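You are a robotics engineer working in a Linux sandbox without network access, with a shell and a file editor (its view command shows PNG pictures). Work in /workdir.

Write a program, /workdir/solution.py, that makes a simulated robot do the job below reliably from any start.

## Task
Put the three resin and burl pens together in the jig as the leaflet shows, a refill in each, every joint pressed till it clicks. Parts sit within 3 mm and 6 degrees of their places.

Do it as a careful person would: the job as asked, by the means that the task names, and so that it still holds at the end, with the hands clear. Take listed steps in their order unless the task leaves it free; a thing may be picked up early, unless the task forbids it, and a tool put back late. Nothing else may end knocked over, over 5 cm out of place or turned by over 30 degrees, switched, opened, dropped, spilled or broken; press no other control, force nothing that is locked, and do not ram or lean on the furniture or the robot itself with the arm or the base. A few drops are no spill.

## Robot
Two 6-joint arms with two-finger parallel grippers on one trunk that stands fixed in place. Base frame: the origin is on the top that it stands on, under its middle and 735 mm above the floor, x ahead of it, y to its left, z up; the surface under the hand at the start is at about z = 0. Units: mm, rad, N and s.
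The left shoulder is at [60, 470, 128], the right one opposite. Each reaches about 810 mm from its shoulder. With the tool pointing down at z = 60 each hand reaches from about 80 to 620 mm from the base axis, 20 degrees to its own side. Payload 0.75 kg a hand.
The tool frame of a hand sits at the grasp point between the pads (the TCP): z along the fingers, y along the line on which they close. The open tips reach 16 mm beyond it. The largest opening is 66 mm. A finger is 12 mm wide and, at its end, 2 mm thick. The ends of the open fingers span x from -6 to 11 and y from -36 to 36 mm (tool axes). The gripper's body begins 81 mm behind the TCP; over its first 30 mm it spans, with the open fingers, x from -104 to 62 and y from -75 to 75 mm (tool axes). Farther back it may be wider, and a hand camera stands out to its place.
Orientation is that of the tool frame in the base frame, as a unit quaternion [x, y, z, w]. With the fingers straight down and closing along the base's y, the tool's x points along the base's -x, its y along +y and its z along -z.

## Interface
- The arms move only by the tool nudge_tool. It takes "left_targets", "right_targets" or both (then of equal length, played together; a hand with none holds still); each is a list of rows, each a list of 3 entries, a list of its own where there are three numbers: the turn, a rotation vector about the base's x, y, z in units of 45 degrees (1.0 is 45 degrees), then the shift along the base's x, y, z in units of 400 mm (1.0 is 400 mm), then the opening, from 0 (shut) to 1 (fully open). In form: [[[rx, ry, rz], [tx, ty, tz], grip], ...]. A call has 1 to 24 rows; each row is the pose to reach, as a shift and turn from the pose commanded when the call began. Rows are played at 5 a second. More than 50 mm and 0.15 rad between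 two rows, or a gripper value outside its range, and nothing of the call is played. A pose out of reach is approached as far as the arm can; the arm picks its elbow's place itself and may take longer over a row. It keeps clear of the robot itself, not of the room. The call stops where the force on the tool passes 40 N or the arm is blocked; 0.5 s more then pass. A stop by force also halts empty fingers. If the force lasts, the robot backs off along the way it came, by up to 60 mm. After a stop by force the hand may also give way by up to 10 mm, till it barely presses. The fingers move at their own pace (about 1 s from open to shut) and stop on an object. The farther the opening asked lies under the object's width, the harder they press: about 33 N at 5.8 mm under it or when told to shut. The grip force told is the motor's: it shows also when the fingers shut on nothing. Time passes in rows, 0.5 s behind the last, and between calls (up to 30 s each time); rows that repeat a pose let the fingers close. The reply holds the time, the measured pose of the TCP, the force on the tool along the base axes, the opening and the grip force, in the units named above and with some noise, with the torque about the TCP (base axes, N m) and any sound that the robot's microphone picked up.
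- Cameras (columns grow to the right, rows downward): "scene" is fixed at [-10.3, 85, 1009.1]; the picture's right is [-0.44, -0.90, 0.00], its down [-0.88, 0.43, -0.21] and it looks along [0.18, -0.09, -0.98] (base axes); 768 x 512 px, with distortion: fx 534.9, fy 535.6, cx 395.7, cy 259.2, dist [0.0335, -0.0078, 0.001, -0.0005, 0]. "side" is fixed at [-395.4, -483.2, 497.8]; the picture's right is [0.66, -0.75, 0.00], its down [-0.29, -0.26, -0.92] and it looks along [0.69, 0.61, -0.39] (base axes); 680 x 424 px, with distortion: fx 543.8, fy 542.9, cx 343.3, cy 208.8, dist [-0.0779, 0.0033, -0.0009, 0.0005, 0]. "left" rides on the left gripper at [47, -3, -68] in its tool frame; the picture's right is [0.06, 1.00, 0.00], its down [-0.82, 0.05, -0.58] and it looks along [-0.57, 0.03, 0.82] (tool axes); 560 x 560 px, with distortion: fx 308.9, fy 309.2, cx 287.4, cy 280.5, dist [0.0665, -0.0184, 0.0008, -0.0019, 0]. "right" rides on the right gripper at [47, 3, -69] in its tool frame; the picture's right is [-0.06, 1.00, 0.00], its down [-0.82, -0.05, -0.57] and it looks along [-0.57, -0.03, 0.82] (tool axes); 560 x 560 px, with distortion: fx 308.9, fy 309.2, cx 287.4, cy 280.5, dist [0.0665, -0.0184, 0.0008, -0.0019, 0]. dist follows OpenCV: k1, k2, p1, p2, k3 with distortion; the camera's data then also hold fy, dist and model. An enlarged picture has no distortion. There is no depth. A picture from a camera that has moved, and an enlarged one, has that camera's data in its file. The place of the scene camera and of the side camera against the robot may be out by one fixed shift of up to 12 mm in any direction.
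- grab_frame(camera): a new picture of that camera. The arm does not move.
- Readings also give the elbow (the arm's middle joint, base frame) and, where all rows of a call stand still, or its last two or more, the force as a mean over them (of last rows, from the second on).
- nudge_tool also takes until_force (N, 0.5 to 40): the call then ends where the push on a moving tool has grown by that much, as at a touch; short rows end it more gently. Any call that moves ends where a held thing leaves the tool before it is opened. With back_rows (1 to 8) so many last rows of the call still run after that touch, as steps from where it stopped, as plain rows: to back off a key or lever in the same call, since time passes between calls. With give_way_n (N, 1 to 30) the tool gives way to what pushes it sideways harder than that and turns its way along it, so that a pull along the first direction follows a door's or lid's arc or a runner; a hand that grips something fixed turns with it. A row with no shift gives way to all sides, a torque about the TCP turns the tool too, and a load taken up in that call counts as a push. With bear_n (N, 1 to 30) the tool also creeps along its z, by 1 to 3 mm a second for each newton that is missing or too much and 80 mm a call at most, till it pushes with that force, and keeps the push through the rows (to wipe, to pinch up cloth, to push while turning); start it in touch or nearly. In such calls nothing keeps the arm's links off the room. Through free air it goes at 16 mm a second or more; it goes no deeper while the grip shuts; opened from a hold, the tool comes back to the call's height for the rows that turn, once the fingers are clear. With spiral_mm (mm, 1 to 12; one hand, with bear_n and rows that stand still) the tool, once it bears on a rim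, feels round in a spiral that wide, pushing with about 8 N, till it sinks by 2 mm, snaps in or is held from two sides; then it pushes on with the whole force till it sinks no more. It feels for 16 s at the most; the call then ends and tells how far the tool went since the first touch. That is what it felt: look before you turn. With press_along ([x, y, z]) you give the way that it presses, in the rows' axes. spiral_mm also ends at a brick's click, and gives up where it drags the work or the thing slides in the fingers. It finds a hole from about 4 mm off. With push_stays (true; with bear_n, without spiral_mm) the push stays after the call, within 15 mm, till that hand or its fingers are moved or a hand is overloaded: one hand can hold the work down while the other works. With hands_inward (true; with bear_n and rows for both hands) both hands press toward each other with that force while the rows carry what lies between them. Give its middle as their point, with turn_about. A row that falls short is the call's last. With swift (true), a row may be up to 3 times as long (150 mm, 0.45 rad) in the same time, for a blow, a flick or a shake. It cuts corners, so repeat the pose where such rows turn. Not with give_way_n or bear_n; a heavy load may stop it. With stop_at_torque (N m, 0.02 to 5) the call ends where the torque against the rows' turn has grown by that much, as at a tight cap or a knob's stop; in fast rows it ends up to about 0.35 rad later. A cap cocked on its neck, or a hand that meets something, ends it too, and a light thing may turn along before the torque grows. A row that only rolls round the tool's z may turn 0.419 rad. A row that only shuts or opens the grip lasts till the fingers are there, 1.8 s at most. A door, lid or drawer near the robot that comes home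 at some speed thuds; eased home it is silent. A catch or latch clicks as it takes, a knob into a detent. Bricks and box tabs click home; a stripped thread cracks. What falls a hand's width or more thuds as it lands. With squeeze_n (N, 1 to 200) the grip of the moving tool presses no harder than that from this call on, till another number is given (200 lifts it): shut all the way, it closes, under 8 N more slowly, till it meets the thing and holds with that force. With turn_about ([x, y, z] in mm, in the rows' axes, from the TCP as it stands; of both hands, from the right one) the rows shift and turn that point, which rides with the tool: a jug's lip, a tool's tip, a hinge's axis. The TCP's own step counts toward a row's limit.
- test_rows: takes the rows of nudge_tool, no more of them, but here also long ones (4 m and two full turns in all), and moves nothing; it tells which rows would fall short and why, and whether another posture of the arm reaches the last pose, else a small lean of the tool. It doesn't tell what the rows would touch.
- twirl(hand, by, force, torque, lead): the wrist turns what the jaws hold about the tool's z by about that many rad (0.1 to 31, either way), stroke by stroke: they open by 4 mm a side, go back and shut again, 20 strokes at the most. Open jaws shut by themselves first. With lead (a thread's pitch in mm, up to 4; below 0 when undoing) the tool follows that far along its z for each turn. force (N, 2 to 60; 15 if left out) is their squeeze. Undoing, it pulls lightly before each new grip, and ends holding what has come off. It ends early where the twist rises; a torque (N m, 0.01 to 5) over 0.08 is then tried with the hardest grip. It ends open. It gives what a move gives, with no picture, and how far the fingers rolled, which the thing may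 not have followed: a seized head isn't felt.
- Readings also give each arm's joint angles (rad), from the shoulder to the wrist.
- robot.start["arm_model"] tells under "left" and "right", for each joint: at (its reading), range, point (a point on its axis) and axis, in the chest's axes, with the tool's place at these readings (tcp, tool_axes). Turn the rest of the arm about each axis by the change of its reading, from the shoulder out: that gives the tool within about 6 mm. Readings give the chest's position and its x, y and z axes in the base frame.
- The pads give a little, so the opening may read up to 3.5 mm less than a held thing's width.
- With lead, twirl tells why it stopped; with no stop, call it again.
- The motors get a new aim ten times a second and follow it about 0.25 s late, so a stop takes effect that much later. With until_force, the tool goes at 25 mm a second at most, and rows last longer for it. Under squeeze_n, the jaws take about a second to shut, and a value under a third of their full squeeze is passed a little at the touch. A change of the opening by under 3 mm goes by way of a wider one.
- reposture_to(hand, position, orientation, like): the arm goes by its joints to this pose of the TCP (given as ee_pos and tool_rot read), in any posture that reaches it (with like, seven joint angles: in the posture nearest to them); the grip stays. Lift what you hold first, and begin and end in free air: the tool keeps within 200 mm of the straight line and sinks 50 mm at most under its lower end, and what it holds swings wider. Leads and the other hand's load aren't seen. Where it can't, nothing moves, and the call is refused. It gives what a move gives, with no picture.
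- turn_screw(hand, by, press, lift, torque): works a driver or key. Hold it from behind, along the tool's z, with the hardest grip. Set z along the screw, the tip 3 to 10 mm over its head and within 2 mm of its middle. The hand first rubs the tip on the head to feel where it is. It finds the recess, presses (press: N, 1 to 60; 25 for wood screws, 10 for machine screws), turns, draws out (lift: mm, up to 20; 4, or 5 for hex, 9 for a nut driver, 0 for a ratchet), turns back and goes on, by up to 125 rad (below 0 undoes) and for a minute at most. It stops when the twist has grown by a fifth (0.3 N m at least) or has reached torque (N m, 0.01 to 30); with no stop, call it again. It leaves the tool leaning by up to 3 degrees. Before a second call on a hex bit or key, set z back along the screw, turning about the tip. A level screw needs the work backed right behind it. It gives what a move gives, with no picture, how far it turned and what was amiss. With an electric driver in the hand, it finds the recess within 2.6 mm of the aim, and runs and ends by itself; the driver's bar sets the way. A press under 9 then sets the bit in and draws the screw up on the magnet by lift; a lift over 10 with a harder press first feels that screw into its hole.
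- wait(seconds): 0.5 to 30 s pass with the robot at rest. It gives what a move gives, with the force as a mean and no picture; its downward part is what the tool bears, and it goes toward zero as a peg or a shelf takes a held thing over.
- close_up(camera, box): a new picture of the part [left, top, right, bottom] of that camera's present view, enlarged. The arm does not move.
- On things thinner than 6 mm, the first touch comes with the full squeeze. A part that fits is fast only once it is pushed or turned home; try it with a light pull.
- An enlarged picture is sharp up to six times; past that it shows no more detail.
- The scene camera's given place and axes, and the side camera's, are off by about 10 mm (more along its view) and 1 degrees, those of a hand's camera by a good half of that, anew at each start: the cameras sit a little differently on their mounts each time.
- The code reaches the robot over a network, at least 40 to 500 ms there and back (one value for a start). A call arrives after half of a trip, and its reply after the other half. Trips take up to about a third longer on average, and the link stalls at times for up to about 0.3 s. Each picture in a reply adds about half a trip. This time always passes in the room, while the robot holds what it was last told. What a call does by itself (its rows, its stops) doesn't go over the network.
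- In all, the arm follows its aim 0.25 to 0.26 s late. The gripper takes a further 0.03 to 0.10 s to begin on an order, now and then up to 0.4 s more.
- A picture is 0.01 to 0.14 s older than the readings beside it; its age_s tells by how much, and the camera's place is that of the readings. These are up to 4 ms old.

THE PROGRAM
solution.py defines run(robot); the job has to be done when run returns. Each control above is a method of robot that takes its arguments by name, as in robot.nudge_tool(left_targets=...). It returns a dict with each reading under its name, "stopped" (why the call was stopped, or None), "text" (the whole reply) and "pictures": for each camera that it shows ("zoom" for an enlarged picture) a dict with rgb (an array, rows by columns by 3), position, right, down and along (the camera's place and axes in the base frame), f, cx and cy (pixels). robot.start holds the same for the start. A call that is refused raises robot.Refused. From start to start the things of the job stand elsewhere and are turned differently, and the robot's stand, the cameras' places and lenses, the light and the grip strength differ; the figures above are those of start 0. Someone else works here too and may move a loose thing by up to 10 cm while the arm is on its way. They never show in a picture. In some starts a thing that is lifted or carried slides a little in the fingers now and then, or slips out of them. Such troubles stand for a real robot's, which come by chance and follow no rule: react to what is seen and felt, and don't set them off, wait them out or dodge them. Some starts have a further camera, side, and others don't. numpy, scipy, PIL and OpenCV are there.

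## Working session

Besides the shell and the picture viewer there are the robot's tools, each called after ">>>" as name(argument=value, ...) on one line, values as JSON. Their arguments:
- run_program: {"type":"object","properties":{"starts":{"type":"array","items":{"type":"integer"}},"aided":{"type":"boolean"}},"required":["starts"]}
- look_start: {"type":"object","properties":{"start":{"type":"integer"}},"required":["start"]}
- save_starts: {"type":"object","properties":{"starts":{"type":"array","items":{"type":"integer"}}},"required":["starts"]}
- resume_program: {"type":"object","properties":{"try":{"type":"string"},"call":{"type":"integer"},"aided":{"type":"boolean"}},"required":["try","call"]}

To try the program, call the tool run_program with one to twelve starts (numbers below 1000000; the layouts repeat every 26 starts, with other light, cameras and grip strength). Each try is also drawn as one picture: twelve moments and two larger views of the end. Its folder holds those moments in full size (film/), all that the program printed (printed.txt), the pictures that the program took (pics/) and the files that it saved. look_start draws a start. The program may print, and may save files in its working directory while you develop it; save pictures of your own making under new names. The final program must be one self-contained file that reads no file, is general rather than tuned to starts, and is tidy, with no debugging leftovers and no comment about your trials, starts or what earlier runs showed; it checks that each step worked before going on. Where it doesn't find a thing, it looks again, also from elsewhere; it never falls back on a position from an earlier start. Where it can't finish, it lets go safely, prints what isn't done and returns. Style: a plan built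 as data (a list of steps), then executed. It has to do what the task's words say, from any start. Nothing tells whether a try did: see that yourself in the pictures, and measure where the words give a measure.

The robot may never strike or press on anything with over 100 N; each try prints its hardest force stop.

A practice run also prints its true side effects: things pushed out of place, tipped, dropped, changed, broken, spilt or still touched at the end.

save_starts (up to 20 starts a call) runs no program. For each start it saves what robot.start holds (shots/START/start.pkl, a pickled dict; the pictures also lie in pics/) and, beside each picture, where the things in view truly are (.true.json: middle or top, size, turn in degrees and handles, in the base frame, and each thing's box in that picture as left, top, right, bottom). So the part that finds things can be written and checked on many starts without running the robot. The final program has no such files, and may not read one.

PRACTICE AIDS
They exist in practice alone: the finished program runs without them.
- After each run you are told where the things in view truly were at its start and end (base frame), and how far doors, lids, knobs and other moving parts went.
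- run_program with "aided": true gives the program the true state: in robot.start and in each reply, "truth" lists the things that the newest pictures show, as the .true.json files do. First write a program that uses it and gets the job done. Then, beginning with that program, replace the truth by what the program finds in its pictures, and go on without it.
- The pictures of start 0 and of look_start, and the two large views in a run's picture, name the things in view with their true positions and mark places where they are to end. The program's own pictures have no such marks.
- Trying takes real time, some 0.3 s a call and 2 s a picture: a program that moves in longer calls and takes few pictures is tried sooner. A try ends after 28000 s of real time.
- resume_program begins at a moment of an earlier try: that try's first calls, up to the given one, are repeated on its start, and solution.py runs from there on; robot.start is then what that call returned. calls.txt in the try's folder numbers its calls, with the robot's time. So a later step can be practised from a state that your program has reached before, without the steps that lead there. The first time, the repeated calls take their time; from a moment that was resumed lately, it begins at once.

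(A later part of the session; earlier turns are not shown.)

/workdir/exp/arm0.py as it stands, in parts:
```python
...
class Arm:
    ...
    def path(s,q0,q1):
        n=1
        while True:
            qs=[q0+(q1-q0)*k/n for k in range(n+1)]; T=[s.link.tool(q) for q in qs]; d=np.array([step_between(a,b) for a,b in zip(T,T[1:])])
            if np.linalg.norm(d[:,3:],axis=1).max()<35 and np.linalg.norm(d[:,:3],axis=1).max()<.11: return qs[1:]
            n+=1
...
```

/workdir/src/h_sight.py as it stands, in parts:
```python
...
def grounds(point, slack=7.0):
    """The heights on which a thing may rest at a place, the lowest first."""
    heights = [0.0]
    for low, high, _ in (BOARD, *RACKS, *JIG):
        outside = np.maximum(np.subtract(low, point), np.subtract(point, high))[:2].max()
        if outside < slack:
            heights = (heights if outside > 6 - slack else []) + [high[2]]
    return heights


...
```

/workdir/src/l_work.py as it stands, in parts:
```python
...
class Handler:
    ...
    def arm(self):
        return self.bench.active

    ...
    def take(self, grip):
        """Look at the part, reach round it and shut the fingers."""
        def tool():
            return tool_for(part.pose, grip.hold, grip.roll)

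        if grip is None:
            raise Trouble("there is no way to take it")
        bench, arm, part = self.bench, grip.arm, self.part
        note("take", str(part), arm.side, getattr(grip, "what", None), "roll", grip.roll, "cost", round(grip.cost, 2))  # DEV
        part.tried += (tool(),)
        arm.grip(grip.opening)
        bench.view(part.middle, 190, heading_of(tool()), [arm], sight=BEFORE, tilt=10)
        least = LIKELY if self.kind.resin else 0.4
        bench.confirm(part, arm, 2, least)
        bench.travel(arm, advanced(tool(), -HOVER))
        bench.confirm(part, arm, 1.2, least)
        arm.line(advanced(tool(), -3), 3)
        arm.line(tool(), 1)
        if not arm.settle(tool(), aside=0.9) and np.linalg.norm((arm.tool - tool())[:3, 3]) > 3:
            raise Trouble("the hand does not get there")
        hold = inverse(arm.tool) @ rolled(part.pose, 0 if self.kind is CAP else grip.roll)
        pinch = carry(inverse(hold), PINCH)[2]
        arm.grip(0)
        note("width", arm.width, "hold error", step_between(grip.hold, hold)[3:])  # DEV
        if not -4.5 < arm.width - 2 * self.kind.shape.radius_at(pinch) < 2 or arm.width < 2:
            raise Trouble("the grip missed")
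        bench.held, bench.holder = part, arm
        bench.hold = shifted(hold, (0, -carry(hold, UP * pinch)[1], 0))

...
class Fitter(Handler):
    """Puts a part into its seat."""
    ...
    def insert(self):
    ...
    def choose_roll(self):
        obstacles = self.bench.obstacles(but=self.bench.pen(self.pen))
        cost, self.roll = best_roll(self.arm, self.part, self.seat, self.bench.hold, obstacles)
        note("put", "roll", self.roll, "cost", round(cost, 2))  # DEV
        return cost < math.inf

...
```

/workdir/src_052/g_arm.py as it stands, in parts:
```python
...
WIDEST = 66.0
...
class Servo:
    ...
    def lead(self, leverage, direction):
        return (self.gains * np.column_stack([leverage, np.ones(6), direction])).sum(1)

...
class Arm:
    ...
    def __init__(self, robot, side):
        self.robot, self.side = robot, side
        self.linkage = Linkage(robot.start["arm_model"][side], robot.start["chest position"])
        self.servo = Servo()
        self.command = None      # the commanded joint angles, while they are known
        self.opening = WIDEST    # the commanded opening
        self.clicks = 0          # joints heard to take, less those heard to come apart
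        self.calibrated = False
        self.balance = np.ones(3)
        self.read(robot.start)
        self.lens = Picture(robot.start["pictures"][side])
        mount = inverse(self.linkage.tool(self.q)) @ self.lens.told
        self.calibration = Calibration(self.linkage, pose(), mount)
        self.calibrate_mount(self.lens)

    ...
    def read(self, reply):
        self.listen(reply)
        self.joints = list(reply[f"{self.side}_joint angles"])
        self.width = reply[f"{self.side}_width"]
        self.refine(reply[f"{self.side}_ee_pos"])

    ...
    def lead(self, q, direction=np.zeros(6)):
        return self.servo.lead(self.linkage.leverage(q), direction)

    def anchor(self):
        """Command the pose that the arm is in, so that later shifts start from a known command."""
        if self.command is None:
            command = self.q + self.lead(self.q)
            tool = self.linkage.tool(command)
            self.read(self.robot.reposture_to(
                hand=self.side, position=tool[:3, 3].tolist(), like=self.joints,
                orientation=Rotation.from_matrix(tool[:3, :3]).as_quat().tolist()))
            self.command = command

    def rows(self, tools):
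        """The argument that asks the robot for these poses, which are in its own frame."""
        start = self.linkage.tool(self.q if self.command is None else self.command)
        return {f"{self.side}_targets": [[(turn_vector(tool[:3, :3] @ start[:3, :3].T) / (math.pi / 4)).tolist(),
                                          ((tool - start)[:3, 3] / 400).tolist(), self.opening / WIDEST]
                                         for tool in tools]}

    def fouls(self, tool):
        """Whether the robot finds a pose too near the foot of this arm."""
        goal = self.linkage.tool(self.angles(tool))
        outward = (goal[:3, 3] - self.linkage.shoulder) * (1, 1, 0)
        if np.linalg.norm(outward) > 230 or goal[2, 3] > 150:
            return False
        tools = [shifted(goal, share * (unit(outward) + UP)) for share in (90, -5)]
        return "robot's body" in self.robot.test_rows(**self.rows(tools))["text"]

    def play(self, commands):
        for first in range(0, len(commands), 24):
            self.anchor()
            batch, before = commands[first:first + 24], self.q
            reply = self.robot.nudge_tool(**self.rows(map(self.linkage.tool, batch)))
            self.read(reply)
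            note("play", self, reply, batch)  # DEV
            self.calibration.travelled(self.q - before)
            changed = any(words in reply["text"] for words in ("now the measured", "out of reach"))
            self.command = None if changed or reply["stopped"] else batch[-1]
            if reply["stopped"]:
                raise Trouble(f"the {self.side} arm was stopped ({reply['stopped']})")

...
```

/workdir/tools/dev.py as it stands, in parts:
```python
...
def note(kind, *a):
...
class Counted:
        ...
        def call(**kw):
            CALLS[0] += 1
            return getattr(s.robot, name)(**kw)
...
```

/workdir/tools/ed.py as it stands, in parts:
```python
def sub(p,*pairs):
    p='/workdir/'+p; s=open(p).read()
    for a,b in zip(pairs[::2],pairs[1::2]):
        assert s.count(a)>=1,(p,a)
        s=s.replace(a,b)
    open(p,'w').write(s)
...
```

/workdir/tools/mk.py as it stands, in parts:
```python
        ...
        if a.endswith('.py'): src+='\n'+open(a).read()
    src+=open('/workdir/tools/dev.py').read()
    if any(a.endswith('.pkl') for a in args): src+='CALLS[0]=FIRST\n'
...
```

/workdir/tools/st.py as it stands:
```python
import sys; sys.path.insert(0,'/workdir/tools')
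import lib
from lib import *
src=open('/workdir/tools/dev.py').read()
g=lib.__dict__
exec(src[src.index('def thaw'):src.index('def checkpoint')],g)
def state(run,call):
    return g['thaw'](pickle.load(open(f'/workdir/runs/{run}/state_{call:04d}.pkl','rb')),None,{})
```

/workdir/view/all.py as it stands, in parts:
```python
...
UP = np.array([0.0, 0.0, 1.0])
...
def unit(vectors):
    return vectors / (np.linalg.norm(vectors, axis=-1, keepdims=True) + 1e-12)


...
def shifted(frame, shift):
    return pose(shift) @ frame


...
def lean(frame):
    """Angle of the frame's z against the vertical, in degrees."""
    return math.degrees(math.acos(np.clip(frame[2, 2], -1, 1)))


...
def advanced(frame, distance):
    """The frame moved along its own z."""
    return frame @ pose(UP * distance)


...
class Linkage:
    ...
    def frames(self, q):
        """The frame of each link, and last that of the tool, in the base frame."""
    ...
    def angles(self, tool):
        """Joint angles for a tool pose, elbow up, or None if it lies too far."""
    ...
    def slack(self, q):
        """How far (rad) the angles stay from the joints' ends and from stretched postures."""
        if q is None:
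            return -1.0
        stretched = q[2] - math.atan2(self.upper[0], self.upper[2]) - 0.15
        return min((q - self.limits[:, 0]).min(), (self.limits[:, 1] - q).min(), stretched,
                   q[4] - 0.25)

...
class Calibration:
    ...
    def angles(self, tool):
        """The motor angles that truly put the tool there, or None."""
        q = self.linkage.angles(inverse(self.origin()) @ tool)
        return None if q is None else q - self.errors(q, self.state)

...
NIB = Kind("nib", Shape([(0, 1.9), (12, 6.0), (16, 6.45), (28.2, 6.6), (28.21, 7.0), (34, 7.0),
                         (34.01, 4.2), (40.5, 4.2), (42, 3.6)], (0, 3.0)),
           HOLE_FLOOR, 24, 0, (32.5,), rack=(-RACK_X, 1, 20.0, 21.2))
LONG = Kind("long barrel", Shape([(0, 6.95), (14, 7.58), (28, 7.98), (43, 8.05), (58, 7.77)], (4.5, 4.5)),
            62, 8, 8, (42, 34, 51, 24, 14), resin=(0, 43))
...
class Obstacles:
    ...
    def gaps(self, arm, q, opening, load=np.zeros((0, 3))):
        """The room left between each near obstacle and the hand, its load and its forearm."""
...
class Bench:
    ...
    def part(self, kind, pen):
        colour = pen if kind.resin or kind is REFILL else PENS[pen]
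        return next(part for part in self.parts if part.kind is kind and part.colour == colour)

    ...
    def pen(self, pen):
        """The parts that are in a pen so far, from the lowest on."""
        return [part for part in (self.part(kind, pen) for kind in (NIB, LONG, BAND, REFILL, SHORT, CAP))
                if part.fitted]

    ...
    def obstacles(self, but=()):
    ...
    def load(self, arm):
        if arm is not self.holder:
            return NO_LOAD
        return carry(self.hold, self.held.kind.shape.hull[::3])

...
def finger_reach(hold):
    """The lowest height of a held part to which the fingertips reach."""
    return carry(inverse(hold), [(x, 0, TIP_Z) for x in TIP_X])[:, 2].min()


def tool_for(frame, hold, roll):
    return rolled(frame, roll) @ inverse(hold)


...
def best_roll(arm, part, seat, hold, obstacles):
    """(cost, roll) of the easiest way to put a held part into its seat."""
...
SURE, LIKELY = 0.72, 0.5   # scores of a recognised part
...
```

```bash
cd /workdir && python3 tools/stats.py 054 | cut -c1-200 | head -60; grep -v settle runs/054_start76/out.txt | sed -n '/teal long barrel fit/,+60p' | cut -c1-200 | head -80; grep -n -m3 -B6 -A2 -i "refus" runs/054_start76/calls.txt | cut -c1-260
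```

```text
## 054_start64 All three pens are done.
   620 gold clip cap takes 1 aims 6 F 29 pop slid@667[0,-1,5][0,0,2] pop pop pop pop pop
   748 silver clip cap takes 4 aims 5 F 14 pop pop
   954 silver clip cap? takes 1 aims 0 F 14 pop
## 054_start65 All three pens are done.
   114 teal long barrel takes 1 aims 0 F 0 T:not where it was
   272 gold band takes 1 aims 2 F 5 slid@288[1,3,0][0,0,-1]
   689 gold clip cap takes 2 aims 9 F 14 slid@748[0,0,5][0,0,2]
   778 silver clip cap takes 2 aims 4 F 11
## 054_start66 All three pens are done.
   193 purple long barrel takes 1 aims 5 F 14 slid@223[0,3,0][-2,0,0]
   567 purple short barrel takes 1 aims 12 F 18
   705 silver clip cap takes 2 aims 5 F 11 slid@720[1,-3,25][1,0,-1]
## 054_start67 All three pens are done.
   20 gold nib takes 1 aims 2 F 0 slid@33[0,0,0][-2,0,3]
   602 purple short barrel takes 1 aims 4 F 14 slid@617[0,-3,0][3,0,-1]
   643 gold clip cap takes 2 aims 4 F 16 pop pop slid@678[0,-1,4][0,0,2]
   711 silver clip cap takes 1 aims 5 F 11 slid@728[0,0,6][0,0,0]
## 054_start68 All three pens are done.
   163 red long barrel takes 2 aims 2 F 14
   827 black clip cap takes 3 aims 4 F 11 pop
## 054_start69 All three pens are done.
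   700 gold clip cap takes 1 aims 4 F 11 slid@735[0,0,6][0,0,2]
   745 silver clip cap takes 1 aims 4 F 11 slid@784[0,-1,5][0,0,1]
## 054_start70 All three pens are done.
   126 teal long barrel takes 1 aims 3 F 14 slid@143[0,-6,0][5,0,1]
   167 red long barrel takes 1 aims 3 F 14 slid@187[1,-2,0][4,1,-1]
   731 black clip cap takes 2 aims 4 F 14
## 054_start71 All three pens are done.
   93 black nib takes 1 aims 0 F 0 T:badly in the fingers
   112 black nib takes 0 aims 0 F 0 T:badly in the fingers
   118 black nib takes 0 aims 0 F 0 T:badly in the fingers
   265 purple long barrel takes 1 aims 4 F 11 slid@294[-1,3,0][-2,0,0]
   568 red short barrel takes 1 aims 9 F 16
## 054_start72 All three pens are done.
   592 gold clip cap takes 1 aims 4 F 14 pop
   638 silver clip cap takes 1 aims 5 F 11 slid@656[1,0,-5][0,0,0] slid@659[2,0,30][0,1,0]
## 054_start73 All three pens are done.
   171 red long barrel takes 1 aims 0 F 0 T:not where it was
## 054_start74 All three pens are done.
   593 purple short barrel takes 1 aims 6 F 16 tight-1
   743 black clip cap takes 1 aims 0 F 0 !'stopped in row 8 (right hand): the held thin T:now the measured one)
   759 black clip cap takes 1 aims 4 F 11 slid@782[2,-4,10][2,1,-1]
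## 054_start76 Not done: the teal pen, from its long barrel on (it found no
   116 teal long barrel takes 1 aims 0 F 0 !"right hand out of reach, approached as far a T:way there; nothing moved
   149 teal long barrel takes 1 aims 0 F 0 T:way there; nothing moved
   400 teal long barrel takes 1 aims 0 F 0 T:way there; nothing moved
   644 teal long barrel takes 1 aims 0 F 0 T:way there; nothing moved
   908 teal long barrel takes 1 aims 0 F 0 T:way there; nothing moved
   1153 teal long barrel takes 1 aims 0 F 0 T:way there; nothing moved
   1401 red long barrel takes 1 aims 0 F 0 T:way there; nothing moved
   1403 red long barrel takes 1 aims 0 F 0 T:way there; nothing moved
   1405 red long barrel takes 1 aims 0 F 0 T:way there; nothing moved
   1407 red long barrel takes 1 aims 0 F 0 T:way there; nothing moved
   1409 red long barrel takes 1 aims 0 F 0 T:way there; nothing moved
   1411 red long barrel takes 1 aims 0 F 0 T:way there; nothing moved
   1413 purple long barrel takes 1 aims 0 F 0 T:way there; nothing moved
   1415 purple long barrel takes 1 aims 0 F 0 T:way there; nothing moved
   1417 purple long barrel takes 1 aims 0 F 0 T:way there; nothing moved
   1419 purple long barrel takes 1 aims 0 F 0 T:way there; nothing moved
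== checkpoint 116 teal long barrel fit cpu 37
   take teal long barrel right (34, 75, 0) roll -179.99619942259395 cost 4.39
   look 133 right 19/20 [0. 0. 0.] [0. 0. 0.]
   fit 134 teal long barrel 84/151 [-110.6  -41.7    9.3] axis [-57.2   1.5] moved [ 0.3 -0.3 -0.6]
   fit 136 teal long barrel 106/110 [-110.9  -42.1    7.6] axis [-57.3   1.6] moved [-0.3 -0.4 -0. ]
   ! call 137 ["right hand out of reach, approached as far as the arm can: row 9 (row 9: the arm would meet the robot's body; short by 4.0 mm and 0.0 rad)"] None
   ! call 139 ["right hand out of reach, approached as far as the arm can: row 1 (row 1: the arm would meet the robot's body; short by 3.0 mm and 0.017 rad)"] None
   ! call 141 ["right hand out of reach, approached as far as the arm can: row 4 (row 4: the arm would meet the robot's body; short by 3.0 mm and 0.017 rad)"] None
   ! call 143 ["right hand out of reach, approached as far as the arm can: row 3 (row 3: the arm would meet the robot's body; short by 3.0 mm and 0.017 rad)"] None
   ! call 145 ["right hand out of reach, approached as far as the arm can: row 7 (row 7: the arm would meet the robot's body; short by 3.0 mm and 0.017 rad)"] None
   ! call 147 ["right hand out of reach, approached as far as the arm can: row 5 (row 5: the arm would meet the robot's body; short by 3.0 mm and 0.017 rad)"] None
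Traceback (most recent call last):
  File "solution.py", line 2439, in attempted
    action()
    ~~~~~~^^
  File "solution.py", line 2454, in <lambda>
    trouble = attempted(lambda: (action if fitter.part.fitted else Fitter.fit)(fitter), bench.robot)
                                ~~~~~~~~~~~~~~~~~~~~~~~~~~~~~~~~~~~~~~~~~~~~~~^^^^^^^^
  File "solution.py", line 2195, in fit
    self.fetch()
    ~~~~~~~~~~^^
  File "solution.py", line 2068, in fetch
    self.take(grip)
    ~~~~~~~~~^^^^^^
  File "solution.py", line 2089, in take
    self.inch(step, eagerness)
    ~~~~~~~~~^^^^^^^^^^^^^^^^^
  File "solution.py", line 977, in inch
    self.anchor()
    ~~~~~~~~~~~^^
  File "solution.py", line 900, in anchor
    self.read(self.robot.reposture_to(
              ~~~~~~~~~~~~~~~~~~~~~~~^
  File "solution.py", line 2546, in call
    return getattr(s.robot, name)(**kw)
           ~~~~~~~~~~~~~~~~~~~~~~^^^^^^
Refused: it found no way there; nothing moved
TROUBLE teal long barrel it found no way there; nothing moved
== checkpoint 148 trouble cpu 39
Traceback (most recent call last):
  File "solution.py", line 2439, in attempted
    action()
    ~~~~~~^^
  File "solution.py", line 2125, in recover
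    self.let_go()
    ~~~~~~~~~~~^^
  File "solution.py", line 2109, in let_go
    arm.grip(2 * self.kind.shape.radius + RELEASE)
    ~~~~~~~~^^^^^^^^^^^^^^^^^^^^^^^^^^^^^^^^^^^^^^
  File "solution.py", line 1030, in grip
    self.anchor()
== checkpoint 149 teal long barrel fit cpu 39
   take teal long barrel right None roll 0.0008050330898105115 cost 0.53
Traceback (most recent call last):
  File "solution.py", line 2439, in attempted
    action()
    ~~~~~~^^
  File "solution.py", line 2454, in <lambda>
    trouble = attempted(lambda: (action if fitter.part.fitted else Fitter.fit)(fitter), bench.robot)
                                ~~~~~~~~~~~~~~~~~~~~~~~~~~~~~~~~~~~~~~~~~~~~~~^^^^^^^^
  File "solution.py", line 2195, in fit
    self.fetch()
    ~~~~~~~~~~^^
  File "solution.py", line 2064, in fetch
    self.take(grip)
    ~~~~~~~~~^^^^^^
  File "solution.py", line 2081, in take
    arm.grip(grip.opening)
    ~~~~~~~~^^^^^^^^^^^^^^
  File "solution.py", line 1030, in grip
```

```bash
cd /workdir && for s in 65 71 73 74; do echo "=========== $s"; grep -v settle runs/054_start$s/out.txt | grep -B9 -A14 "TROUBLE" | cut -c1-180 ; done
```

```text
=========== 65
   dip [ 0.2 -0.1 -6.6]
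   fit 109 held black nib 67/79 [-18.8 -62.5  28.3] axis [0.1 0.8] change [-0.3 -1.  -0. ] [ 0.8 -0.2 -0.1]
   straight [-0.7 -0.5  0.4] [0.1 0.8]
   fit 114 black nib 102/118 [-18.9 -62.2  28.2] axis [-0.1 -0.2] moved [ 0.  -0.2  0.2]
   stands [ 0.  -0.2  0.2] 0.0
== checkpoint 114 teal long barrel fit cpu 36
   take teal long barrel left (42, 52, 0) roll -179.99949716104032 cost 3.6
   look 119 left 63/69 [0.2 0.  0. ] [-0.1 -0.9 -0.2]
   fit 120 teal long barrel 72/151 [-110.7  118.1    7.7] axis [-57.3   0.3] moved [-1.  -0.4 -0.8]
TROUBLE teal long barrel it is not where it was
== checkpoint 120 trouble cpu 37
== checkpoint 122 teal long barrel fit cpu 37
   look 126 left 167/288 [ 0.1  0.  -0.2] [-0.4 -0.6  0. ]
   fit 127 teal long barrel 117/153 [-109.4  118.9    7.6] axis [-57.3   0.3] moved [0.3 0.4 0.1]
   take teal long barrel left (42, 52, 0) roll -179.99944340883346 cost 4.55
   look 131 left 66/74 [ 0.1 -0.   0. ] [-0.2 -0.5  0. ]
   fit 132 teal long barrel 83/151 [-110.8  118.3    7.4] axis [-57.3   0.3] moved [-1.4 -0.6 -1.1]
   fit 134 teal long barrel 93/129 [-108.6  118.2    9.2] axis [-57.2   0.1] moved [ 2.3 -0.4 -0.1]
   width 13.8 hold error [ 1.3  0.1 -0.3]
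== checkpoint 138 teal long barrel held cpu 42
   put roll -90 cost 0.19
   look 141 left 62/116 [-0.1 -0.1  0. ] [-0.2  0.5 -0.3]
   fit 142 held teal long barrel 67/80 [-71.2  92.6 140. ] axis [  0.5 -35.6] change [-0.3 -1.1 -0. ] [ 0.8 -0.4  0.6]
   fit 142 jig 83/95 [0.4 0.7 0.1] axis [0.1 0. ] 0.2
=========== 71
   fit 98 black nib 108/118 [-73.1 264.6  20.1] axis [-0.1 -0.4] moved [-0.2  0.3  0.1]
   fit 100 black nib 115/118 [-73.1 264.2  20.1] axis [-0.1 -0.6] moved [ 0.  -0.5 -0.1]
   width 11.5 hold error [-0.1  0.6  0.5]
== checkpoint 107 black nib held cpu 35
   put roll 60 cost 0.79
   look 109 right 151/172 [ 0.  -0.  -0.1] [-0.2  0.1 -0.2]
   fit 110 held black nib 85/109 [ 29.8 -93.4 122.2] axis [ 5.7 10.7] change [-0.2  0.5 -0. ] [-0.3  0.   1.8]
   fit 110 jig 231/266 [ 0.   0.2 -0.2] axis [-0. -0.] -0.0
   put roll -180 cost inf
TROUBLE black nib it sits badly in the fingers
== checkpoint 110 trouble cpu 36
== checkpoint 112 black nib fit cpu 36
   put roll -180 cost inf
   look 115 right 100/125 [ 0.  -0.1 -0.1] [-0.4 -0.1 -0.4]
   fit 116 held black nib 82/108 [-15.4  -3.9 120.4] axis [-12.2  -0.2] change [ 0.1 -0.   0. ] [0. 0. 0.]
   fit 116 jig 172/204 [-0.2  0.1  0.1] axis [0.1 0. ] 0.0
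   put roll -180 cost inf
TROUBLE black nib it sits badly in the fingers
== checkpoint 116 trouble cpu 37
== checkpoint 118 black nib fit cpu 37
   put roll -180 cost inf
   look 120 right 100/121 [ 0. -0.  0.] [-0.1 -0.1 -0.1]
   fit 121 held black nib 84/108 [-17.4  -4.9 119.7] axis [-12.2  -0.1] change [0. 0. 0.] [ 0.  0. -0.]
   fit 121 jig 169/204 [-0.1  0.2  0.2] axis [0. 0.] 0.1
   put roll -180 cost inf
TROUBLE black nib it sits badly in the fingers
== checkpoint 121 trouble cpu 38
== checkpoint 129 black nib fit cpu 39
   look 132 right 186/188 [ 0.1 -0.   0.1] [-0.3  0.2  0.4]
   fit 133 black nib 22/112 [55.3 15.4 21.8] axis [ 20.7 -41.9] moved [-2.4 -1.2 -0.1]
   look 135 right 163/172 [0.1 0.1 0. ] [-0.3 -0.2  0.7]
   spot black nib 0.79 [64.2  0.7 30. ] (array([66.6, -3.7, 24.6]), 91)
   take black nib right (32.5, 68, 0) roll -179.996519274511 cost 7.55
   look 139 right 69/72 [-0.  0.  0.] [-0.1  0.1  0.1]
   fit 140 black nib 69/109 [56.2 14.2 24.9] axis [ 28.5 -49.7] moved [ 0.1 -0.3  0.2]
   fit 142 black nib 76/111 [56.8 14.5 25. ] axis [ 28.4 -49.7] moved [ 0.5  0.3 -0.4]
   width 11.5 hold error [ 0.1  0.1 -0.3]
== checkpoint 146 black nib held cpu 41
   put roll 10 cost 2.53
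   look 148 right 205/216 [-0.1 -0.1  0. ] [-0.2  0.1 -0.5]
=========== 73
   bear 0 [0.6 1.8 0.3] [ 0.  -0.3] [-1.3  1.3  2.3 -2.  -8.8  0.4] 14.4
   fit 165 held teal long barrel 93/103 [-18.4  62.6  62.8] axis [0.  0.4] change [-0.2 -0.5  0. ] [ 0.4 -0.1  0.1]
   straight [0.9 0.6 0.4] [0.1 0.4]
   fit 171 teal long barrel 130/152 [-18.8  62.   62.2] axis [0.1 0.5] moved [0.2 0.5 0.2]
   stands [0.1 0.5 0.2] -0.0
== checkpoint 171 red long barrel fit cpu 45
   take red long barrel left (42, 24, 0) roll 15 cost 1.45
   look 175 left 147/158 [ 0.1 -0.   0.1] [ 0.7 -0.5  0.3]
   fit 176 red long barrel 67/151 [-19.3 311.    0.1] axis [-0.5  0.2] moved [ -2.5 -11.1  -0.2]
TROUBLE red long barrel it is not where it was
== checkpoint 176 trouble cpu 46
== checkpoint 178 red long barrel fit cpu 46
   look 181 left 288/320 [-0.   0.1 -0. ] [0.2 0.2 0.1]
   fit 182 red long barrel 66/143 [-18.3 302.4   0.6] axis [-0.1  0.4] moved [ -1.1 -19.6   0.4]
   look 184 left 142/175 [ 0. -0. -0.] [-0.1 -0.  -0.3]
   spot red long barrel 0.0 [-39.3 161.4  30. ] None
   spot red long barrel 0.42 [-27.6 313.4  30. ] (array([-25.2, 310.2,  47.3]), 0)
   look 188 left 118/144 [-0.   0.   0.1] [ 0.1 -0.   0.1]
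   spot red long barrel 0.27 [-24.5 305.1  30. ] (array([-25.2, 310. ,  47.4]), 0)
   look 192 left 503/558 [-0.   0.  -0.2] [0.  0.2 0. ]
   spot red long barrel 0.55 [-25.8 313.2  30. ] (array([-25. , 309.8,  47.2]), 0)
   spot red long barrel 0.0 [-33.6 149.9  30. ] None
   look 196 left 228/255 [-0.  0.  0.] [-0.   0.2 -0. ]
   spot red long barrel 0.0 [-38.1 157.8  30. ] None
=========== 74
== checkpoint 743 black clip cap fit cpu 70
   take black clip cap right (np.float64(14.7), 0, 0) roll 0 cost 0.68
   look 748 right 247/251 [-0.   0.1  0. ] [0.2 0.  0.2]
   clip 0 1.1 1.1
   fit 749 black clip cap 113/125 [ -72.7 -159.8   47.3] axis [0.  0.1] moved [ 0.3  0.2 -0. ]
   clip 1 1.12 1.12
   fit 751 black clip cap 115/126 [ -73.  -159.6   47.3] axis [0.1 0.1] moved [-0.3  0.2  0.1]
   width 13.3 hold error [-0.1 -0.6 -0.2]
   ! call 755 ['stopped in row 8 (right hand): the held thing left the tool; the commanded pose is now the measured one'] stopped in row 8 (right hand): the held thing left the too
TROUBLE black clip cap the right arm was stopped (stopped in row 8 (right hand): the held thing left the tool; the commanded pose is now the measured one)
== checkpoint 755 trouble cpu 70
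== checkpoint 759 black clip cap fit cpu 70
   look 762 right 231/235 [ 0.   0.1 -0. ] [ 0.4 -0.   0.3]
   clip -1 1.04 1.04
   fit 763 black clip cap 91/124 [ -72.6 -159.    47.3] axis [ 0.1 -0.1] moved [ 0.4  0.5 -0. ]
   take black clip cap right (np.float64(14.7), 0, 26) roll 0 cost 0.85
   look 769 right 208/210 [ 0.  -0.   0.1] [-0.2  0.  -0.1]
   clip 0 1.15 1.15
   fit 770 black clip cap 101/120 [ -72.7 -159.2   47.2] axis [0.1 0.2] moved [-0.1 -0.  -0.1]
   clip -1 1.17 1.17
   fit 772 black clip cap 93/103 [ -72.8 -159.1   47.3] axis [0.2 0.2] moved [-0.1  0.1  0.1]
   width 13.3 hold error [-0.2  0.  -0.3]
== checkpoint 776 black clip cap held cpu 71
   put roll 0 cost 0.04
```

```bash
cd /workdir && python3 - <<'E'
import sys,time; sys.path.insert(0,'/workdir/tools')
from st import *
b=state('054_start71',110); f=Fitter(b,NIB,'purple'); arm=b.active
print(b.hold, finger_reach(b.hold), 180-lean(b.hold))
ob=b.obstacles(but=b.pen('purple'))
for roll in range(-180,180,30):
    tool=tool_for(f.seat,b.hold,roll); q=arm.angles(tool)
    if q is not None: print(roll, round(arm.linkage.slack(q),2), np.sort(ob.gaps(arm,q,26))[:3])
log=pickle.load(open('runs/054_start76/log.pkl','rb'))
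b=state('054_start76',148); arm=b.active
T=arm.linkage.tool(arm.q); print(T, arm.q, arm.linkage.shoulder, [fr[:3,3] for fr in arm.linkage.frames(arm.q)])
print(np.linalg.norm((T[:3,3]-arm.linkage.shoulder)[:2]))
print(np.sort(b.obstacles(but=[b.part(LONG,'teal')]).gaps(arm,arm.q,29))[:5])
E
sed -n 115,150p runs/054_start76/calls.txt | cut -c1-220; grep -v settle runs/054_start64/out.txt | sed -n '/checkpoint 620/,/checkpoint 748/p' | cut -c1-150
```

```text
[[-0.91  0.01 -0.41 15.93]
 [ 0.    1.    0.01 -0.11]
 [ 0.41  0.01 -0.91 39.37]
 [ 0.    0.    0.    1.  ]] 24.30083063974459 24.498854431364805
-180 0.66 [ 0.18 26.28 30.43]
-150 0.29 [ 0.19 20.65 26.29]
-90 0.29 [ 0.19 26.29 33.  ]
-60 0.66 [ 0.19 24.47 26.29]
-30 0.87 [ 0.19 21.43 26.29]
0 0.61 [ 0.19 26.29 31.1 ]
30 0.36 [ 0.18 26.28 34.18]
60 0.28 [ 0.18 26.28 34.18]
90 0.47 [ 0.18 26.28 34.18]
120 0.74 [ 0.18 26.28 30.16]
150 0.97 [ 0.18 26.28 32.28]
[[   0.97   -0.01    0.26  136.73]
 [  -0.01   -1.     -0.01 -315.33]
 [   0.26    0.     -0.97   18.17]
 [   0.      0.      0.      1.  ]] [ 1.41 -0.35  2.74 -0.38  0.75 -1.45] [  60. -470.  128.] [array([  60., -470.,  128.]), array([  60., -470.,  128.]), array([  52.34, -516.56,  430.27]), array([  85.61, -314.24,  211.25]), array([  85.61, -314.24,  211.25]), array([ 136.73, -315.33,   18.17])]
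172.6578816506664
[ 3.26  8.07 25.86 27.78 40.  ]
115 257.9 s nudge_tool
116 258.2 s close_up
117 258.9 s test_rows
118 259.2 s test_rows
119 259.6 s test_rows
120 259.9 s test_rows
121 260.5 s test_rows
122 260.8 s test_rows
123 261.2 s test_rows
124 261.5 s test_rows
125 262.0 s test_rows
126 262.3 s test_rows
127 262.7 s test_rows
128 263.1 s test_rows
129 265.1 s reposture_to
130 266.3 s nudge_tool
131 272.1 s nudge_tool
132 275.5 s nudge_tool
133 275.8 s grab_frame
134 276.3 s close_up
135 279.5 s nudge_tool
136 279.9 s close_up
137 282.8 s nudge_tool
138 283.8 s reposture_to
139 284.8 s nudge_tool
140 285.9 s reposture_to
141 287.5 s nudge_tool
142 288.5 s reposture_to
143 289.9 s nudge_tool
144 291.0 s reposture_to
145 293.2 s nudge_tool
146 294.2 s reposture_to
147 296.0 s nudge_tool
148 297.2 s test_rows
149 297.5 s test_rows
150 298.0 s test_rows
== checkpoint 620 gold clip cap fit cpu 69
   take gold clip cap right (np.float64(17.051329814649897), 36, 26) roll 0 cost 3.31
   look 624 right 210/210 [ 0.  -0.   0.1] [ 0.1 -0.3 -0.4]
   clip -1 0.97 0.97
   fit 625 gold clip cap 103/123 [ -72.9 -211.7   47.4] axis [0. 0.] moved [0.1 0.3 0.1]
   clip 0 1.2 1.2
   fit 627 gold clip cap 93/117 [ -72.8 -211.6   47. ] axis [-0.2 -0.2] moved [ 0.1  0.  -0.4]
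   width 13.0 hold error [ 0.6 -0.6  0.3]
== checkpoint 631 gold clip cap held cpu 70
   put roll 0 cost 0.83
   look 633 right 282/295 [0.1 0.2 0.1] [0.8 0.2 0.8]
   clip 2 1.16 1.16
   fit 634 held gold clip cap 77/101 [-32.6  -8.1 280.3] axis [10.9  4.8] change [0.3 0.2 0.3] [0.4 0.4 0.5]
   fit 634 jig 15/19 [-0.   0.1 -0. ] axis [0. 0.] 0.0
   fit 635 teal short barrel 109/129 [-18.8  62.1 131.5] axis [0.1 0.1] moved [-0.5  0.6  0.1]
   put roll 0 cost 0.89
   clip 2 1.19 1.19
   fit 637 held gold clip cap 85/101 [-16.1  61.9 212.8] axis [-0.1  0. ] change [ 0.  -0.   0.4] [-0.   0.1 -0. ]
   fit 637 teal short barrel 73/79 [-19.4  62.1 131.3] axis [-0.2 -0. ] moved [-0.7 -0.  -0.2]
   aim 5.8 16.5 
   clip 2 1.19 1.19
   fit 642 held gold clip cap 88/102 [-20.6  61.5 201.6] axis [0.1 0.1] change [-0.1 -0.1  0. ] [ 0.1 -0.1  0. ]
   fit 642 teal short barrel 61/75 [-19.   62.1 131.2] axis [-0.1 -0.2] moved [ 0.4 -0.1 -0.1]
   aim 0.3 5.4 
   dip [-1.6  1.  -0.9]
   clip 1 1.2 1.2
   fit 645 held gold clip cap 88/102 [-20.8  61.5 202.2] axis [ 0.1 -0. ] change [0.  0.  0.1] [-0.  0. -0.]
   fit 645 teal short barrel 62/74 [-18.9  62.2 131. ] axis [-0.1 -0.3] moved [ 0.1  0.  -0.2]
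   aim 0.5 6.1 
   dip [-2.7  2.1 -3.5]
   dip [ -1.4   3.1 -10.3]
   clip 2 1.18 1.18
   fit 648 held gold clip cap 80/102 [-20.3  64.7 185.5] axis [0.2 1.5] change [ 0.  -0.  -0.1] [-0. -0.  0.]
   fit 648 teal short barrel 71/78 [-19.2  62.  131.2] axis [ 0.1 -0.1] moved [-0.1 -0.1  0.1]
   aim 4.2 12.4 askew
   clip 2 1.23 1.23
   fit 650 held gold clip cap 92/102 [-19.9  60.7 178.5] axis [-0.   0.3] change [-0.1 -0.   0. ] [-0. -0. -0.]
   fit 650 teal short barrel 67/77 [-19.2  62.  131.1] axis [ 0.1 -0. ] moved [-0.  0. -0.]
   aim 1.1 5.4 
   clip 1 1.24 1.24
   fit 654 held gold clip cap 90/102 [-19.1  61.3 178.2] axis [-0.2  0.2] change [ 0.  -0.   0.1] [0. 0. 0.]
   fit 654 teal short barrel 66/78 [-19.5  62.  131.1] axis [0.1 0. ] moved [-0.3  0.  -0.1]
   aim 0.4 5.1 
   dip [-0.  -0.2  1.6]
   dip [-0.5  0.1  0.2]
   bear 3 [-0.5  0.1  0.6] [0.1 1.1] [ -0.2 -15.    8.2  -4.4  -5.9   9.2] 13.0
   bear 6 [ 0.4  0.4 -0.9] [-0.2  0.5] [-0.5 -5.4  1.   2.9  0.5  6.8] 12.8
   ! call 659 ['heard: snap'] None
   bear 9 [ 0.4 -0.4 -2.5] [-0.3  0.5] [-1.1 -3.8 -2.1  5.9 -0.9  0.6] 13.0
   bear 11 [-0.5 -0.8 -2.6] [0.  0.2] [-1.   0.9 -4.5  1.2 -1.1 -3.5] 13.0
   bear 9 [-1.1 -1.2 -2.7] [0.2 0.3] [-1.1 -0.9  0.8 -2.  -8.  -3.2] 13.0
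   bear 3 [-1.  -0.5 -2.5] [0.2 0.1] [-1.  -1.7  2.3 -2.1 -6.2 -3.1] 13.0
   ! call 663 ['heard: pop'] None
   bear 0 [-1.1  0.7 -0. ] [0.2 0. ] [-0.7 -2.9 11.5 -5.7 -8.2  5.5] 13.0
   bear 12 [-1.3 -1.5 -2.3] [0.3 0.7] [-1.2 -4.1  0.1 -2.6 -9.6  1.1] 13.0
   bear 14 [-0.6 -1.1 -2.5] [0.1 0.4] [-0.8 -2.1  1.8 -0.7 -7.5  2.3] 13.0
   bear 16 [-0.4 -1.4 -2.6] [-0.1  0.5] [-1.5 -1.4 -0.   2.9 -7.6  0.6] 13.0
   clip 1 1.23 1.23
   fit 667 held gold clip cap 65/84 [-19.2  60.6 164.8] axis [-1.2 -0. ] change [ 0.5 -1.1  4.6] [0.2 0.1 1.7]
   bear 18 [-0.3 -3.1 -0.9] [-0.1  0.4] [ -0.3  10.1 -19.5   2.7   2.1  -0.5] 13.0
   bear 20 [-0.5 -3.  -1. ] [0.1 0.4] [ -0.1   8.5 -17.1   0.8   0.4  -2. ] 13.0
   ! call 670 ['heard: snap'] None
   bear 23 [-0.6 -2.5 -1. ] [0.1 0.4] [ -0.4   6.6 -13.5   0.7  -0.7  -1.9] 13.0
   bear 25 [-0.3 -2.  -0.9] [0.1 0.4] [-0.4  1.5 -4.   0.8 -6.2 -1.9] 13.0
   bear 23 [-0.3 -0.5 -1. ] [0.2 0.4] [ -0.5  -9.7  16.1  -1.2 -16.8  -2. ] 13.0
   ! call 673 ['heard: pop'] None
   bear 3 [ 0.1  3.9 -0.5] [ 0.  -0.6] [ -0.3 -10.1  15.1  -2.1   4.6  -0.8] 13.0
   bear 0 [ 0.1  2.  -0.5] [ 0.1 -0.1] [ 0.  -8.6 12.4 -1.9 -1.6  2.2] 13.0
   ! call 675 ['heard: snap'] None
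   bear 26 [-0.4 -1.9 -1.3] [0.2 0.6] [-0.1 -2.2  0.6 -0.9 -9.8  0.2] 13.0
   bear 28 [-0.6 -2.4 -1.4] [0.2 0.6] [-0.1  1.3 -3.3 -1.3 -8.8  1.7] 13.0
   bear 26 [-0.6 -2.3 -1.4] [0.1 0.6] [-0.6  1.1 -3.3  0.4 -8.4  1.9] 13.0
   bear 3 [ 0.2 -0.2 -0.8] [-0.1 -0.2] [ -0.1   6.8 -14.8   2.7  11.7  -5.1] 13.0
   ! call 679 ['heard: pop'] None
   bear 0 [-0.1 -1.7  1.1] [-0.1 -0. ] [-0.4  7.2 -9.9  2.8  0.7 -6.2] 13.0
   bear 29 [-3.8 -3.8 -1.2] [0.4 0.8] [ -5.1   6.6 -18.5  -0.3  -8.5  -9.9] 13.0
   ! call 681 ['heard: snap'] None
   bear 0 [-3.5 -0.4 -0.8] [0.2 0.2] [-5.4  1.7 -3.1 -1.3 -5.2 -3.4] 13.0
   clip 1 1.25 1.25
   fit 682 held gold clip cap 70/85 [-22.1  61.7 164.9] axis [-1.8 -0.7] change [ 0.9 -2.   2.2] [0.5 0.2 0.4]
   ! call 683 ['heard: pop'] None
   straight [0.4 1.4 2.9] [ 0.  -0.2]
   bear 3 [-0.1 -0.4  0.6] [0.2 0.4] [ 0.2 -6.7  2.9 -0.6 -5.3 -3.1] 13.0
   bear 6 [ 1.  -0.1  0.3] [-0.2  0.3] [ 0.1 -4.1  2.3  4.6 -1.3  1.6] 13.0
   ! call 694 ['heard: snap'] None
   bear 9 [-0.9 -0.9 -0.6] [0.2 0.4] [-0.6 -3.3  2.2 -2.1 -7.5  0.2] 13.0
   bear 11 [-0.6 -0.6 -0.7] [0.1 0.3] [-0.5 -1.5  0.3 -1.1 -4.   1.9] 13.0
   bear 9 [-0.5  0.3 -0.5] [-0.   0.1] [-1.2 -1.6  0.6  0.6 -0.2  2.2] 13.0
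   bear 3 [-0.7 -0.2 -0.2] [0.1 0.3] [-0.9 -5.1  8.4 -1.3 -8.5  3.7] 13.0
   ! call 698 ['heard: pop'] None
   bear 0 [-0.6  0.2 -0.1] [0.1 0.2] [-0.8 -4.8  7.  -1.2 -5.5  3.2] 13.0
   bear 12 [-0.8 -0.7 -0.7] [-0.   0.4] [-2.1 -2.4 -0.4  2.6 -4.9 -1.1] 13.0
   bear 14 [-1.5 -1.2 -0.8] [0.1 0.4] [-2.5  1.4 -4.7  0.7 -4.3 -0.9] 13.0
   bear 16 [-1.7 -1.6 -0.8] [0.1 0.5] [-2.6  1.  -3.5  0.7 -7.2 -0.8] 13.0
   clip -1 1.28 1.28
   fit 702 held gold clip cap 81/88 [-20.7  60.4 164.9] axis [-0.5  0.2] change [ 0.3 -0.6  0.9] [ 0.1  0.1 -0. ]
   bear 18 [-2.1 -0.9 -0.7] [-0.1  0.3] [ -3.9   7.4 -15.5   2.4   4.1   0.2] 13.0
   ! call 704 ['heard: snap'] None
   bear 20 [-2.1 -0.7 -0.7] [0.3 0.5] [ -2.8  -6.2  10.6  -1.7 -14.7   0.3] 13.0
   bear 22 [-1.5 -0.1 -0.7] [0.2 0.2] [-2.1 -1.7  1.2 -1.5 -4.2 -0.7] 13.0
   bear 20 [-1.5 -0.2 -0.7] [0.1 0.2] [-2.  -0.3 -1.5 -1.4 -2.3 -0.7] 13.0
   bear 3 [-1.3  1.5 -0.6] [ 0.1 -0.1] [-2.  -2.3  1.5 -2.   3.   0.2] 13.0
   bear 0 [-1.   0.8 -0.1] [ 0.1 -0. ] [-1.2 -2.1  2.8 -1.8 -0.3  0.1] 13.0
   clip -1 1.26 1.26
   fit 709 held gold clip cap 74/86 [-20.   62.7 165.1] axis [-0.8  0.1] change [-0.  -0.9  0.5] [0.2 0.  0.1]
   ! call 718 ['heard: pop'] None
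   straight [-0.  -1.   4.4] [-0.4 -0.1]
   bear 3 [-0.3 -1.9  3. ] [-0.4  0.2] [-0.1 -0.3 -3.2 -0.1 -2.1  0. ] 13.0
   bear 6 [-1.6 -1.8  0.8] [0.1 0.5] [ -2.4   6.9 -22.    1.3   4.9  -3.3] 13.0
   bear 9 [-2.  -1.7  0.5] [0.3 0.6] [-2.1  0.1 -1.9 -2.1 -9.2  1.3] 13.0
   bear 12 [-1.6  0.1 -0.5] [0.1 0.2] [-2.   0.  -5.4 -2.   1.7  0. ] 13.0
   bear 14 [-1.   0.2 -0.5] [-0.   0.2] [-2.  -1.3 -0.7  0.8 -0.6  0.1] 13.0
   bear 16 [-1.1 -0.5 -0.6] [0.  0.3] [-2.1 -2.2  1.3  1.  -5.5  0.1] 13.0
   clip 1 1.25 1.25
   fit 731 held gold clip cap 73/86 [-20.1  61.3 164.7] axis [-0.2  0.4] change [ 0.1 -0.3  0.2] [ 0.1  0.  -0. ]
   bear 18 [-1.  -0.3 -0.5] [-0.3  0.2] [-3.2  3.6 -8.6  4.9  3.  -0. ] 13.0
   ! call 733 ['heard: snap'] None
   bear 20 [-0.7 -0.5 -0.6] [-0.1  0.1] [ -1.6   5.1 -13.1   1.9   5.8  -3.6] 13.0
   bear 22 [-0.8 -1.1 -0.6] [0.2 0.2] [-0.2  2.7 -6.5 -2.3 -1.3 -1.4] 13.0
   bear 20 [-0.7 -0.7 -0.6] [0.3 0.2] [-0.1 -4.2  6.7 -2.4 -9.1 -1.5] 13.0
   bear 3 [ 0.2  1.9 -0.1] [ 0. -0.] [ -0.3 -16.1  28.4  -0.4 -12.1   2.5] 13.0
   bear 0 [ 0.1  1.9 -0.3] [ 0.1 -0.1] [  0.2 -10.4  15.7  -2.2  -3.1   2.5] 13.0
   clip 1 1.24 1.24
   fit 738 held gold clip cap 75/86 [-18.8  63.8 165.3] axis [-0.4 -0.1] change [ 0.1 -0.5  0.2] [0.1 0.  0.1]
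   straight [-0.1  0.7  1.4] [-0.4 -0.2]
   clip 0 1.2 1.2
   fit 748 gold clip cap 91/118 [-20.3  62.1 165.8] axis [-0.6 -0.1] moved [-1.3 -0.1 -0.2]
   stands [-1.3 -0.1 -0.2] 1.2
== checkpoint 748 silver clip cap fit cpu 73
```

```bash
cd /workdir && python3 - <<'E'
import sys; sys.path.insert(0,'tools')
from ed import *
sub('src/h_sight.py','outside > 6 - slack','outside > 10 - slack')
sub('src/l_work.py','least = LIKELY if self.kind.resin else 0.4','least = LIKELY if self.kind.resin and not part.lying else 0.4',
'''        cost, self.roll = best_roll(self.arm, self.part, self.seat, self.bench.hold, obstacles)
''','''        seat = advanced(self.seat, 3 if self.kind is NIB else 0)   # a nib may drop the last bit
        cost, self.roll = best_roll(self.arm, self.part, seat, self.bench.hold, obstacles)
''')
sub('src/g_arm.py','''        """Command the pose that the arm is in, so that later shifts start from a known command."""
        if self.command is None:
            command = self.q + self.lead(self.q)
            tool = self.linkage.tool(command)
            self.read(self.robot.reposture_to(
                hand=self.side, position=tool[:3, 3].tolist(), like=self.joints,
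                orientation=Rotation.from_matrix(tool[:3, :3]).as_quat().tolist()))
            self.command = command
''','''        """Command the pose that the arm is in, so that later shifts start from a known command.

        Close to its own body the robot refuses that; the command is then a guess for one call.
        """
        if self.command is None:
            self.command, self.guessed = self.q + self.lead(self.q), False
            tool = self.linkage.tool(self.command)
            try:
                self.read(self.robot.reposture_to(
                    hand=self.side, position=tool[:3, 3].tolist(), like=self.joints,
                    orientation=Rotation.from_matrix(tool[:3, :3]).as_quat().tolist()))
            except self.robot.Refused:
                note("anchor refused")  # DEV
                self.guessed = True
''','''        self.opening = WIDEST    # the commanded opening
''','''        self.guessed = False     # whether they are only a guess
        self.opening = WIDEST    # the commanded opening
''','''        start = self.linkage.tool(self.q if self.command is None else self.command)
''','''        start = self.linkage.tool(self.q + self.lead(self.q) if self.command is None else self.command)
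''','''        goal = self.linkage.tool(self.angles(tool))
        outward = (goal[:3, 3] - self.linkage.shoulder) * (1, 1, 0)
        if np.linalg.norm(outward) > 230 or goal[2, 3] > 150:
            return False
        tools = [shifted(goal, share * (unit(outward) + UP)) for share in (90, -5)]
        return "robot's body" in self.robot.test_rows(**self.rows(tools))["text"]
''','''        q = self.angles(tool)
        goal = self.linkage.tool(q + self.lead(q))
        outward = (goal[:3, 3] - self.linkage.shoulder) * (1, 1, 0)
        if np.linalg.norm(outward) > 230 or goal[2, 3] > 150:
            return False
        tools = [shifted(goal, share * (unit(outward) + UP)) for share in (90, -7)]
        text = self.robot.test_rows(**self.rows(tools))["text"]  # DEV
        note("fouls", goal[:3, 3], goal[:3, 2], text[:300])  # DEV
        return "robot's body" in self.robot.test_rows(**self.rows(tools))["text"]
''','''            self.command = None if changed or reply["stopped"] else batch[-1]''','''            self.command = None if changed or self.guessed or reply["stopped"] else batch[-1]''')
s=open('tools/dev.py').read()
s+='''
_upgrade2 = upgrade
def upgrade(bench):
    for arm in bench.arms: arm.__dict__.setdefault('guessed', False)
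    return _upgrade2(bench)
'''
open('tools/dev.py','w').write(s)
E
cat > exp/upto.py <<'E'
PLAN = [s for s in PLAN if s[1] is NIB or (s[1] is LONG and s[2] == "teal")]
E
grep -h "take teal long" runs/0*_start24/out.txt runs/0*_start50/out.txt; python3 tools/mk.py exp/upto.py runs/054_start76/state_0116.pkl
```

```text
   take teal long barrel right (24, 75, 0) roll 180 cost 5.13grep: runs/0*_start24/out.txt: No such file or directory
```

>>> resume_program(try="054_start76", call=116)

```text
start 76: the program ran to its end; ended at 588 s after 634 calls; force stops 0; side effects: none; picture: runs/055_start76/film.png
truly, at the start (base frame, mm): gold nib middle [217.0, -115.0, 41.0], turned -90.0 degrees; ink refill middle [363.0, -436.0, 71.0], turned -90.0 degrees; silver nib middle [217.0, -63.0, 41.0], turned -90.0 degrees; ink refill middle [364.0, -488.0, 71.0], turned -90.0 degrees; black nib middle [217.0, -11.0, 41.0], turned -90.0 degrees; ink refill middle [365.0, -539.0, 71.0], turned -90.0 degrees; long teal barrel middle [150.0, -316.0, 7.0], turned -92.0 degrees; gold band middle [363.0, -11.0, 38.0], turned -90.0 degrees; short teal barrel middle [280.0, -407.0, 39.0], turned 109.0 degrees; gold clip cap middle [215.0, -487.0, 46.0], turned -90.0 degrees; long red barrel middle [140.0, -66.0, 29.0], turned -10.0 degrees; silver band middle [363.0, -115.0, 38.0], turned -90.0 degrees; short red barrel middle [418.0, -314.0, 39.0], turned -64.0 degrees; silver clip cap middle [215.0, -539.0, 46.0], turned -90.0 degrees; long purple barrel middle [142.0, 10.0, 29.0], turned 85.0 degrees; black band middle [363.0, -63.0, 38.0], turned -90.0 degrees
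truly, at the end (base frame, mm): gold nib middle [271.0, -213.0, 49.0], turned -100.0 degrees; ink refill middle [363.0, -436.0, 71.0], turned -90.0 degrees; silver nib middle [271.0, -274.0, 49.0], turned -110.0 degrees; ink refill middle [365.0, -488.0, 71.0], turned -90.0 degrees; black nib middle [272.0, -337.0, 49.0], turned -135.0 degrees; ink refill middle [365.0, -539.0, 71.0], turned -90.0 degrees; long teal barrel middle [271.0, -213.0, 91.0], turned 102.0 degrees; gold band middle [363.0, -11.0, 38.0], turned -90.0 degrees; short teal barrel middle [280.0, -407.0, 39.0], turned 109.0 degrees; gold clip cap middle [215.0, -487.0, 46.0], turned -90.0 degrees; long red barrel middle [140.0, -66.0, 29.0], turned -10.0 degrees; silver band middle [363.0, -115.0, 38.0], turned -90.0 degrees; short red barrel middle [418.0, -314.0, 39.0], turned -64.0 degrees; silver clip cap middle [215.0, -539.0, 46.0], turned -90.0 degrees; long purple barrel middle [142.0, 10.0, 29.0], turned 85.0 degrees; black band middle [363.0, -63.0, 38.0], turned -90.0 degrees
All three pens are done.
```

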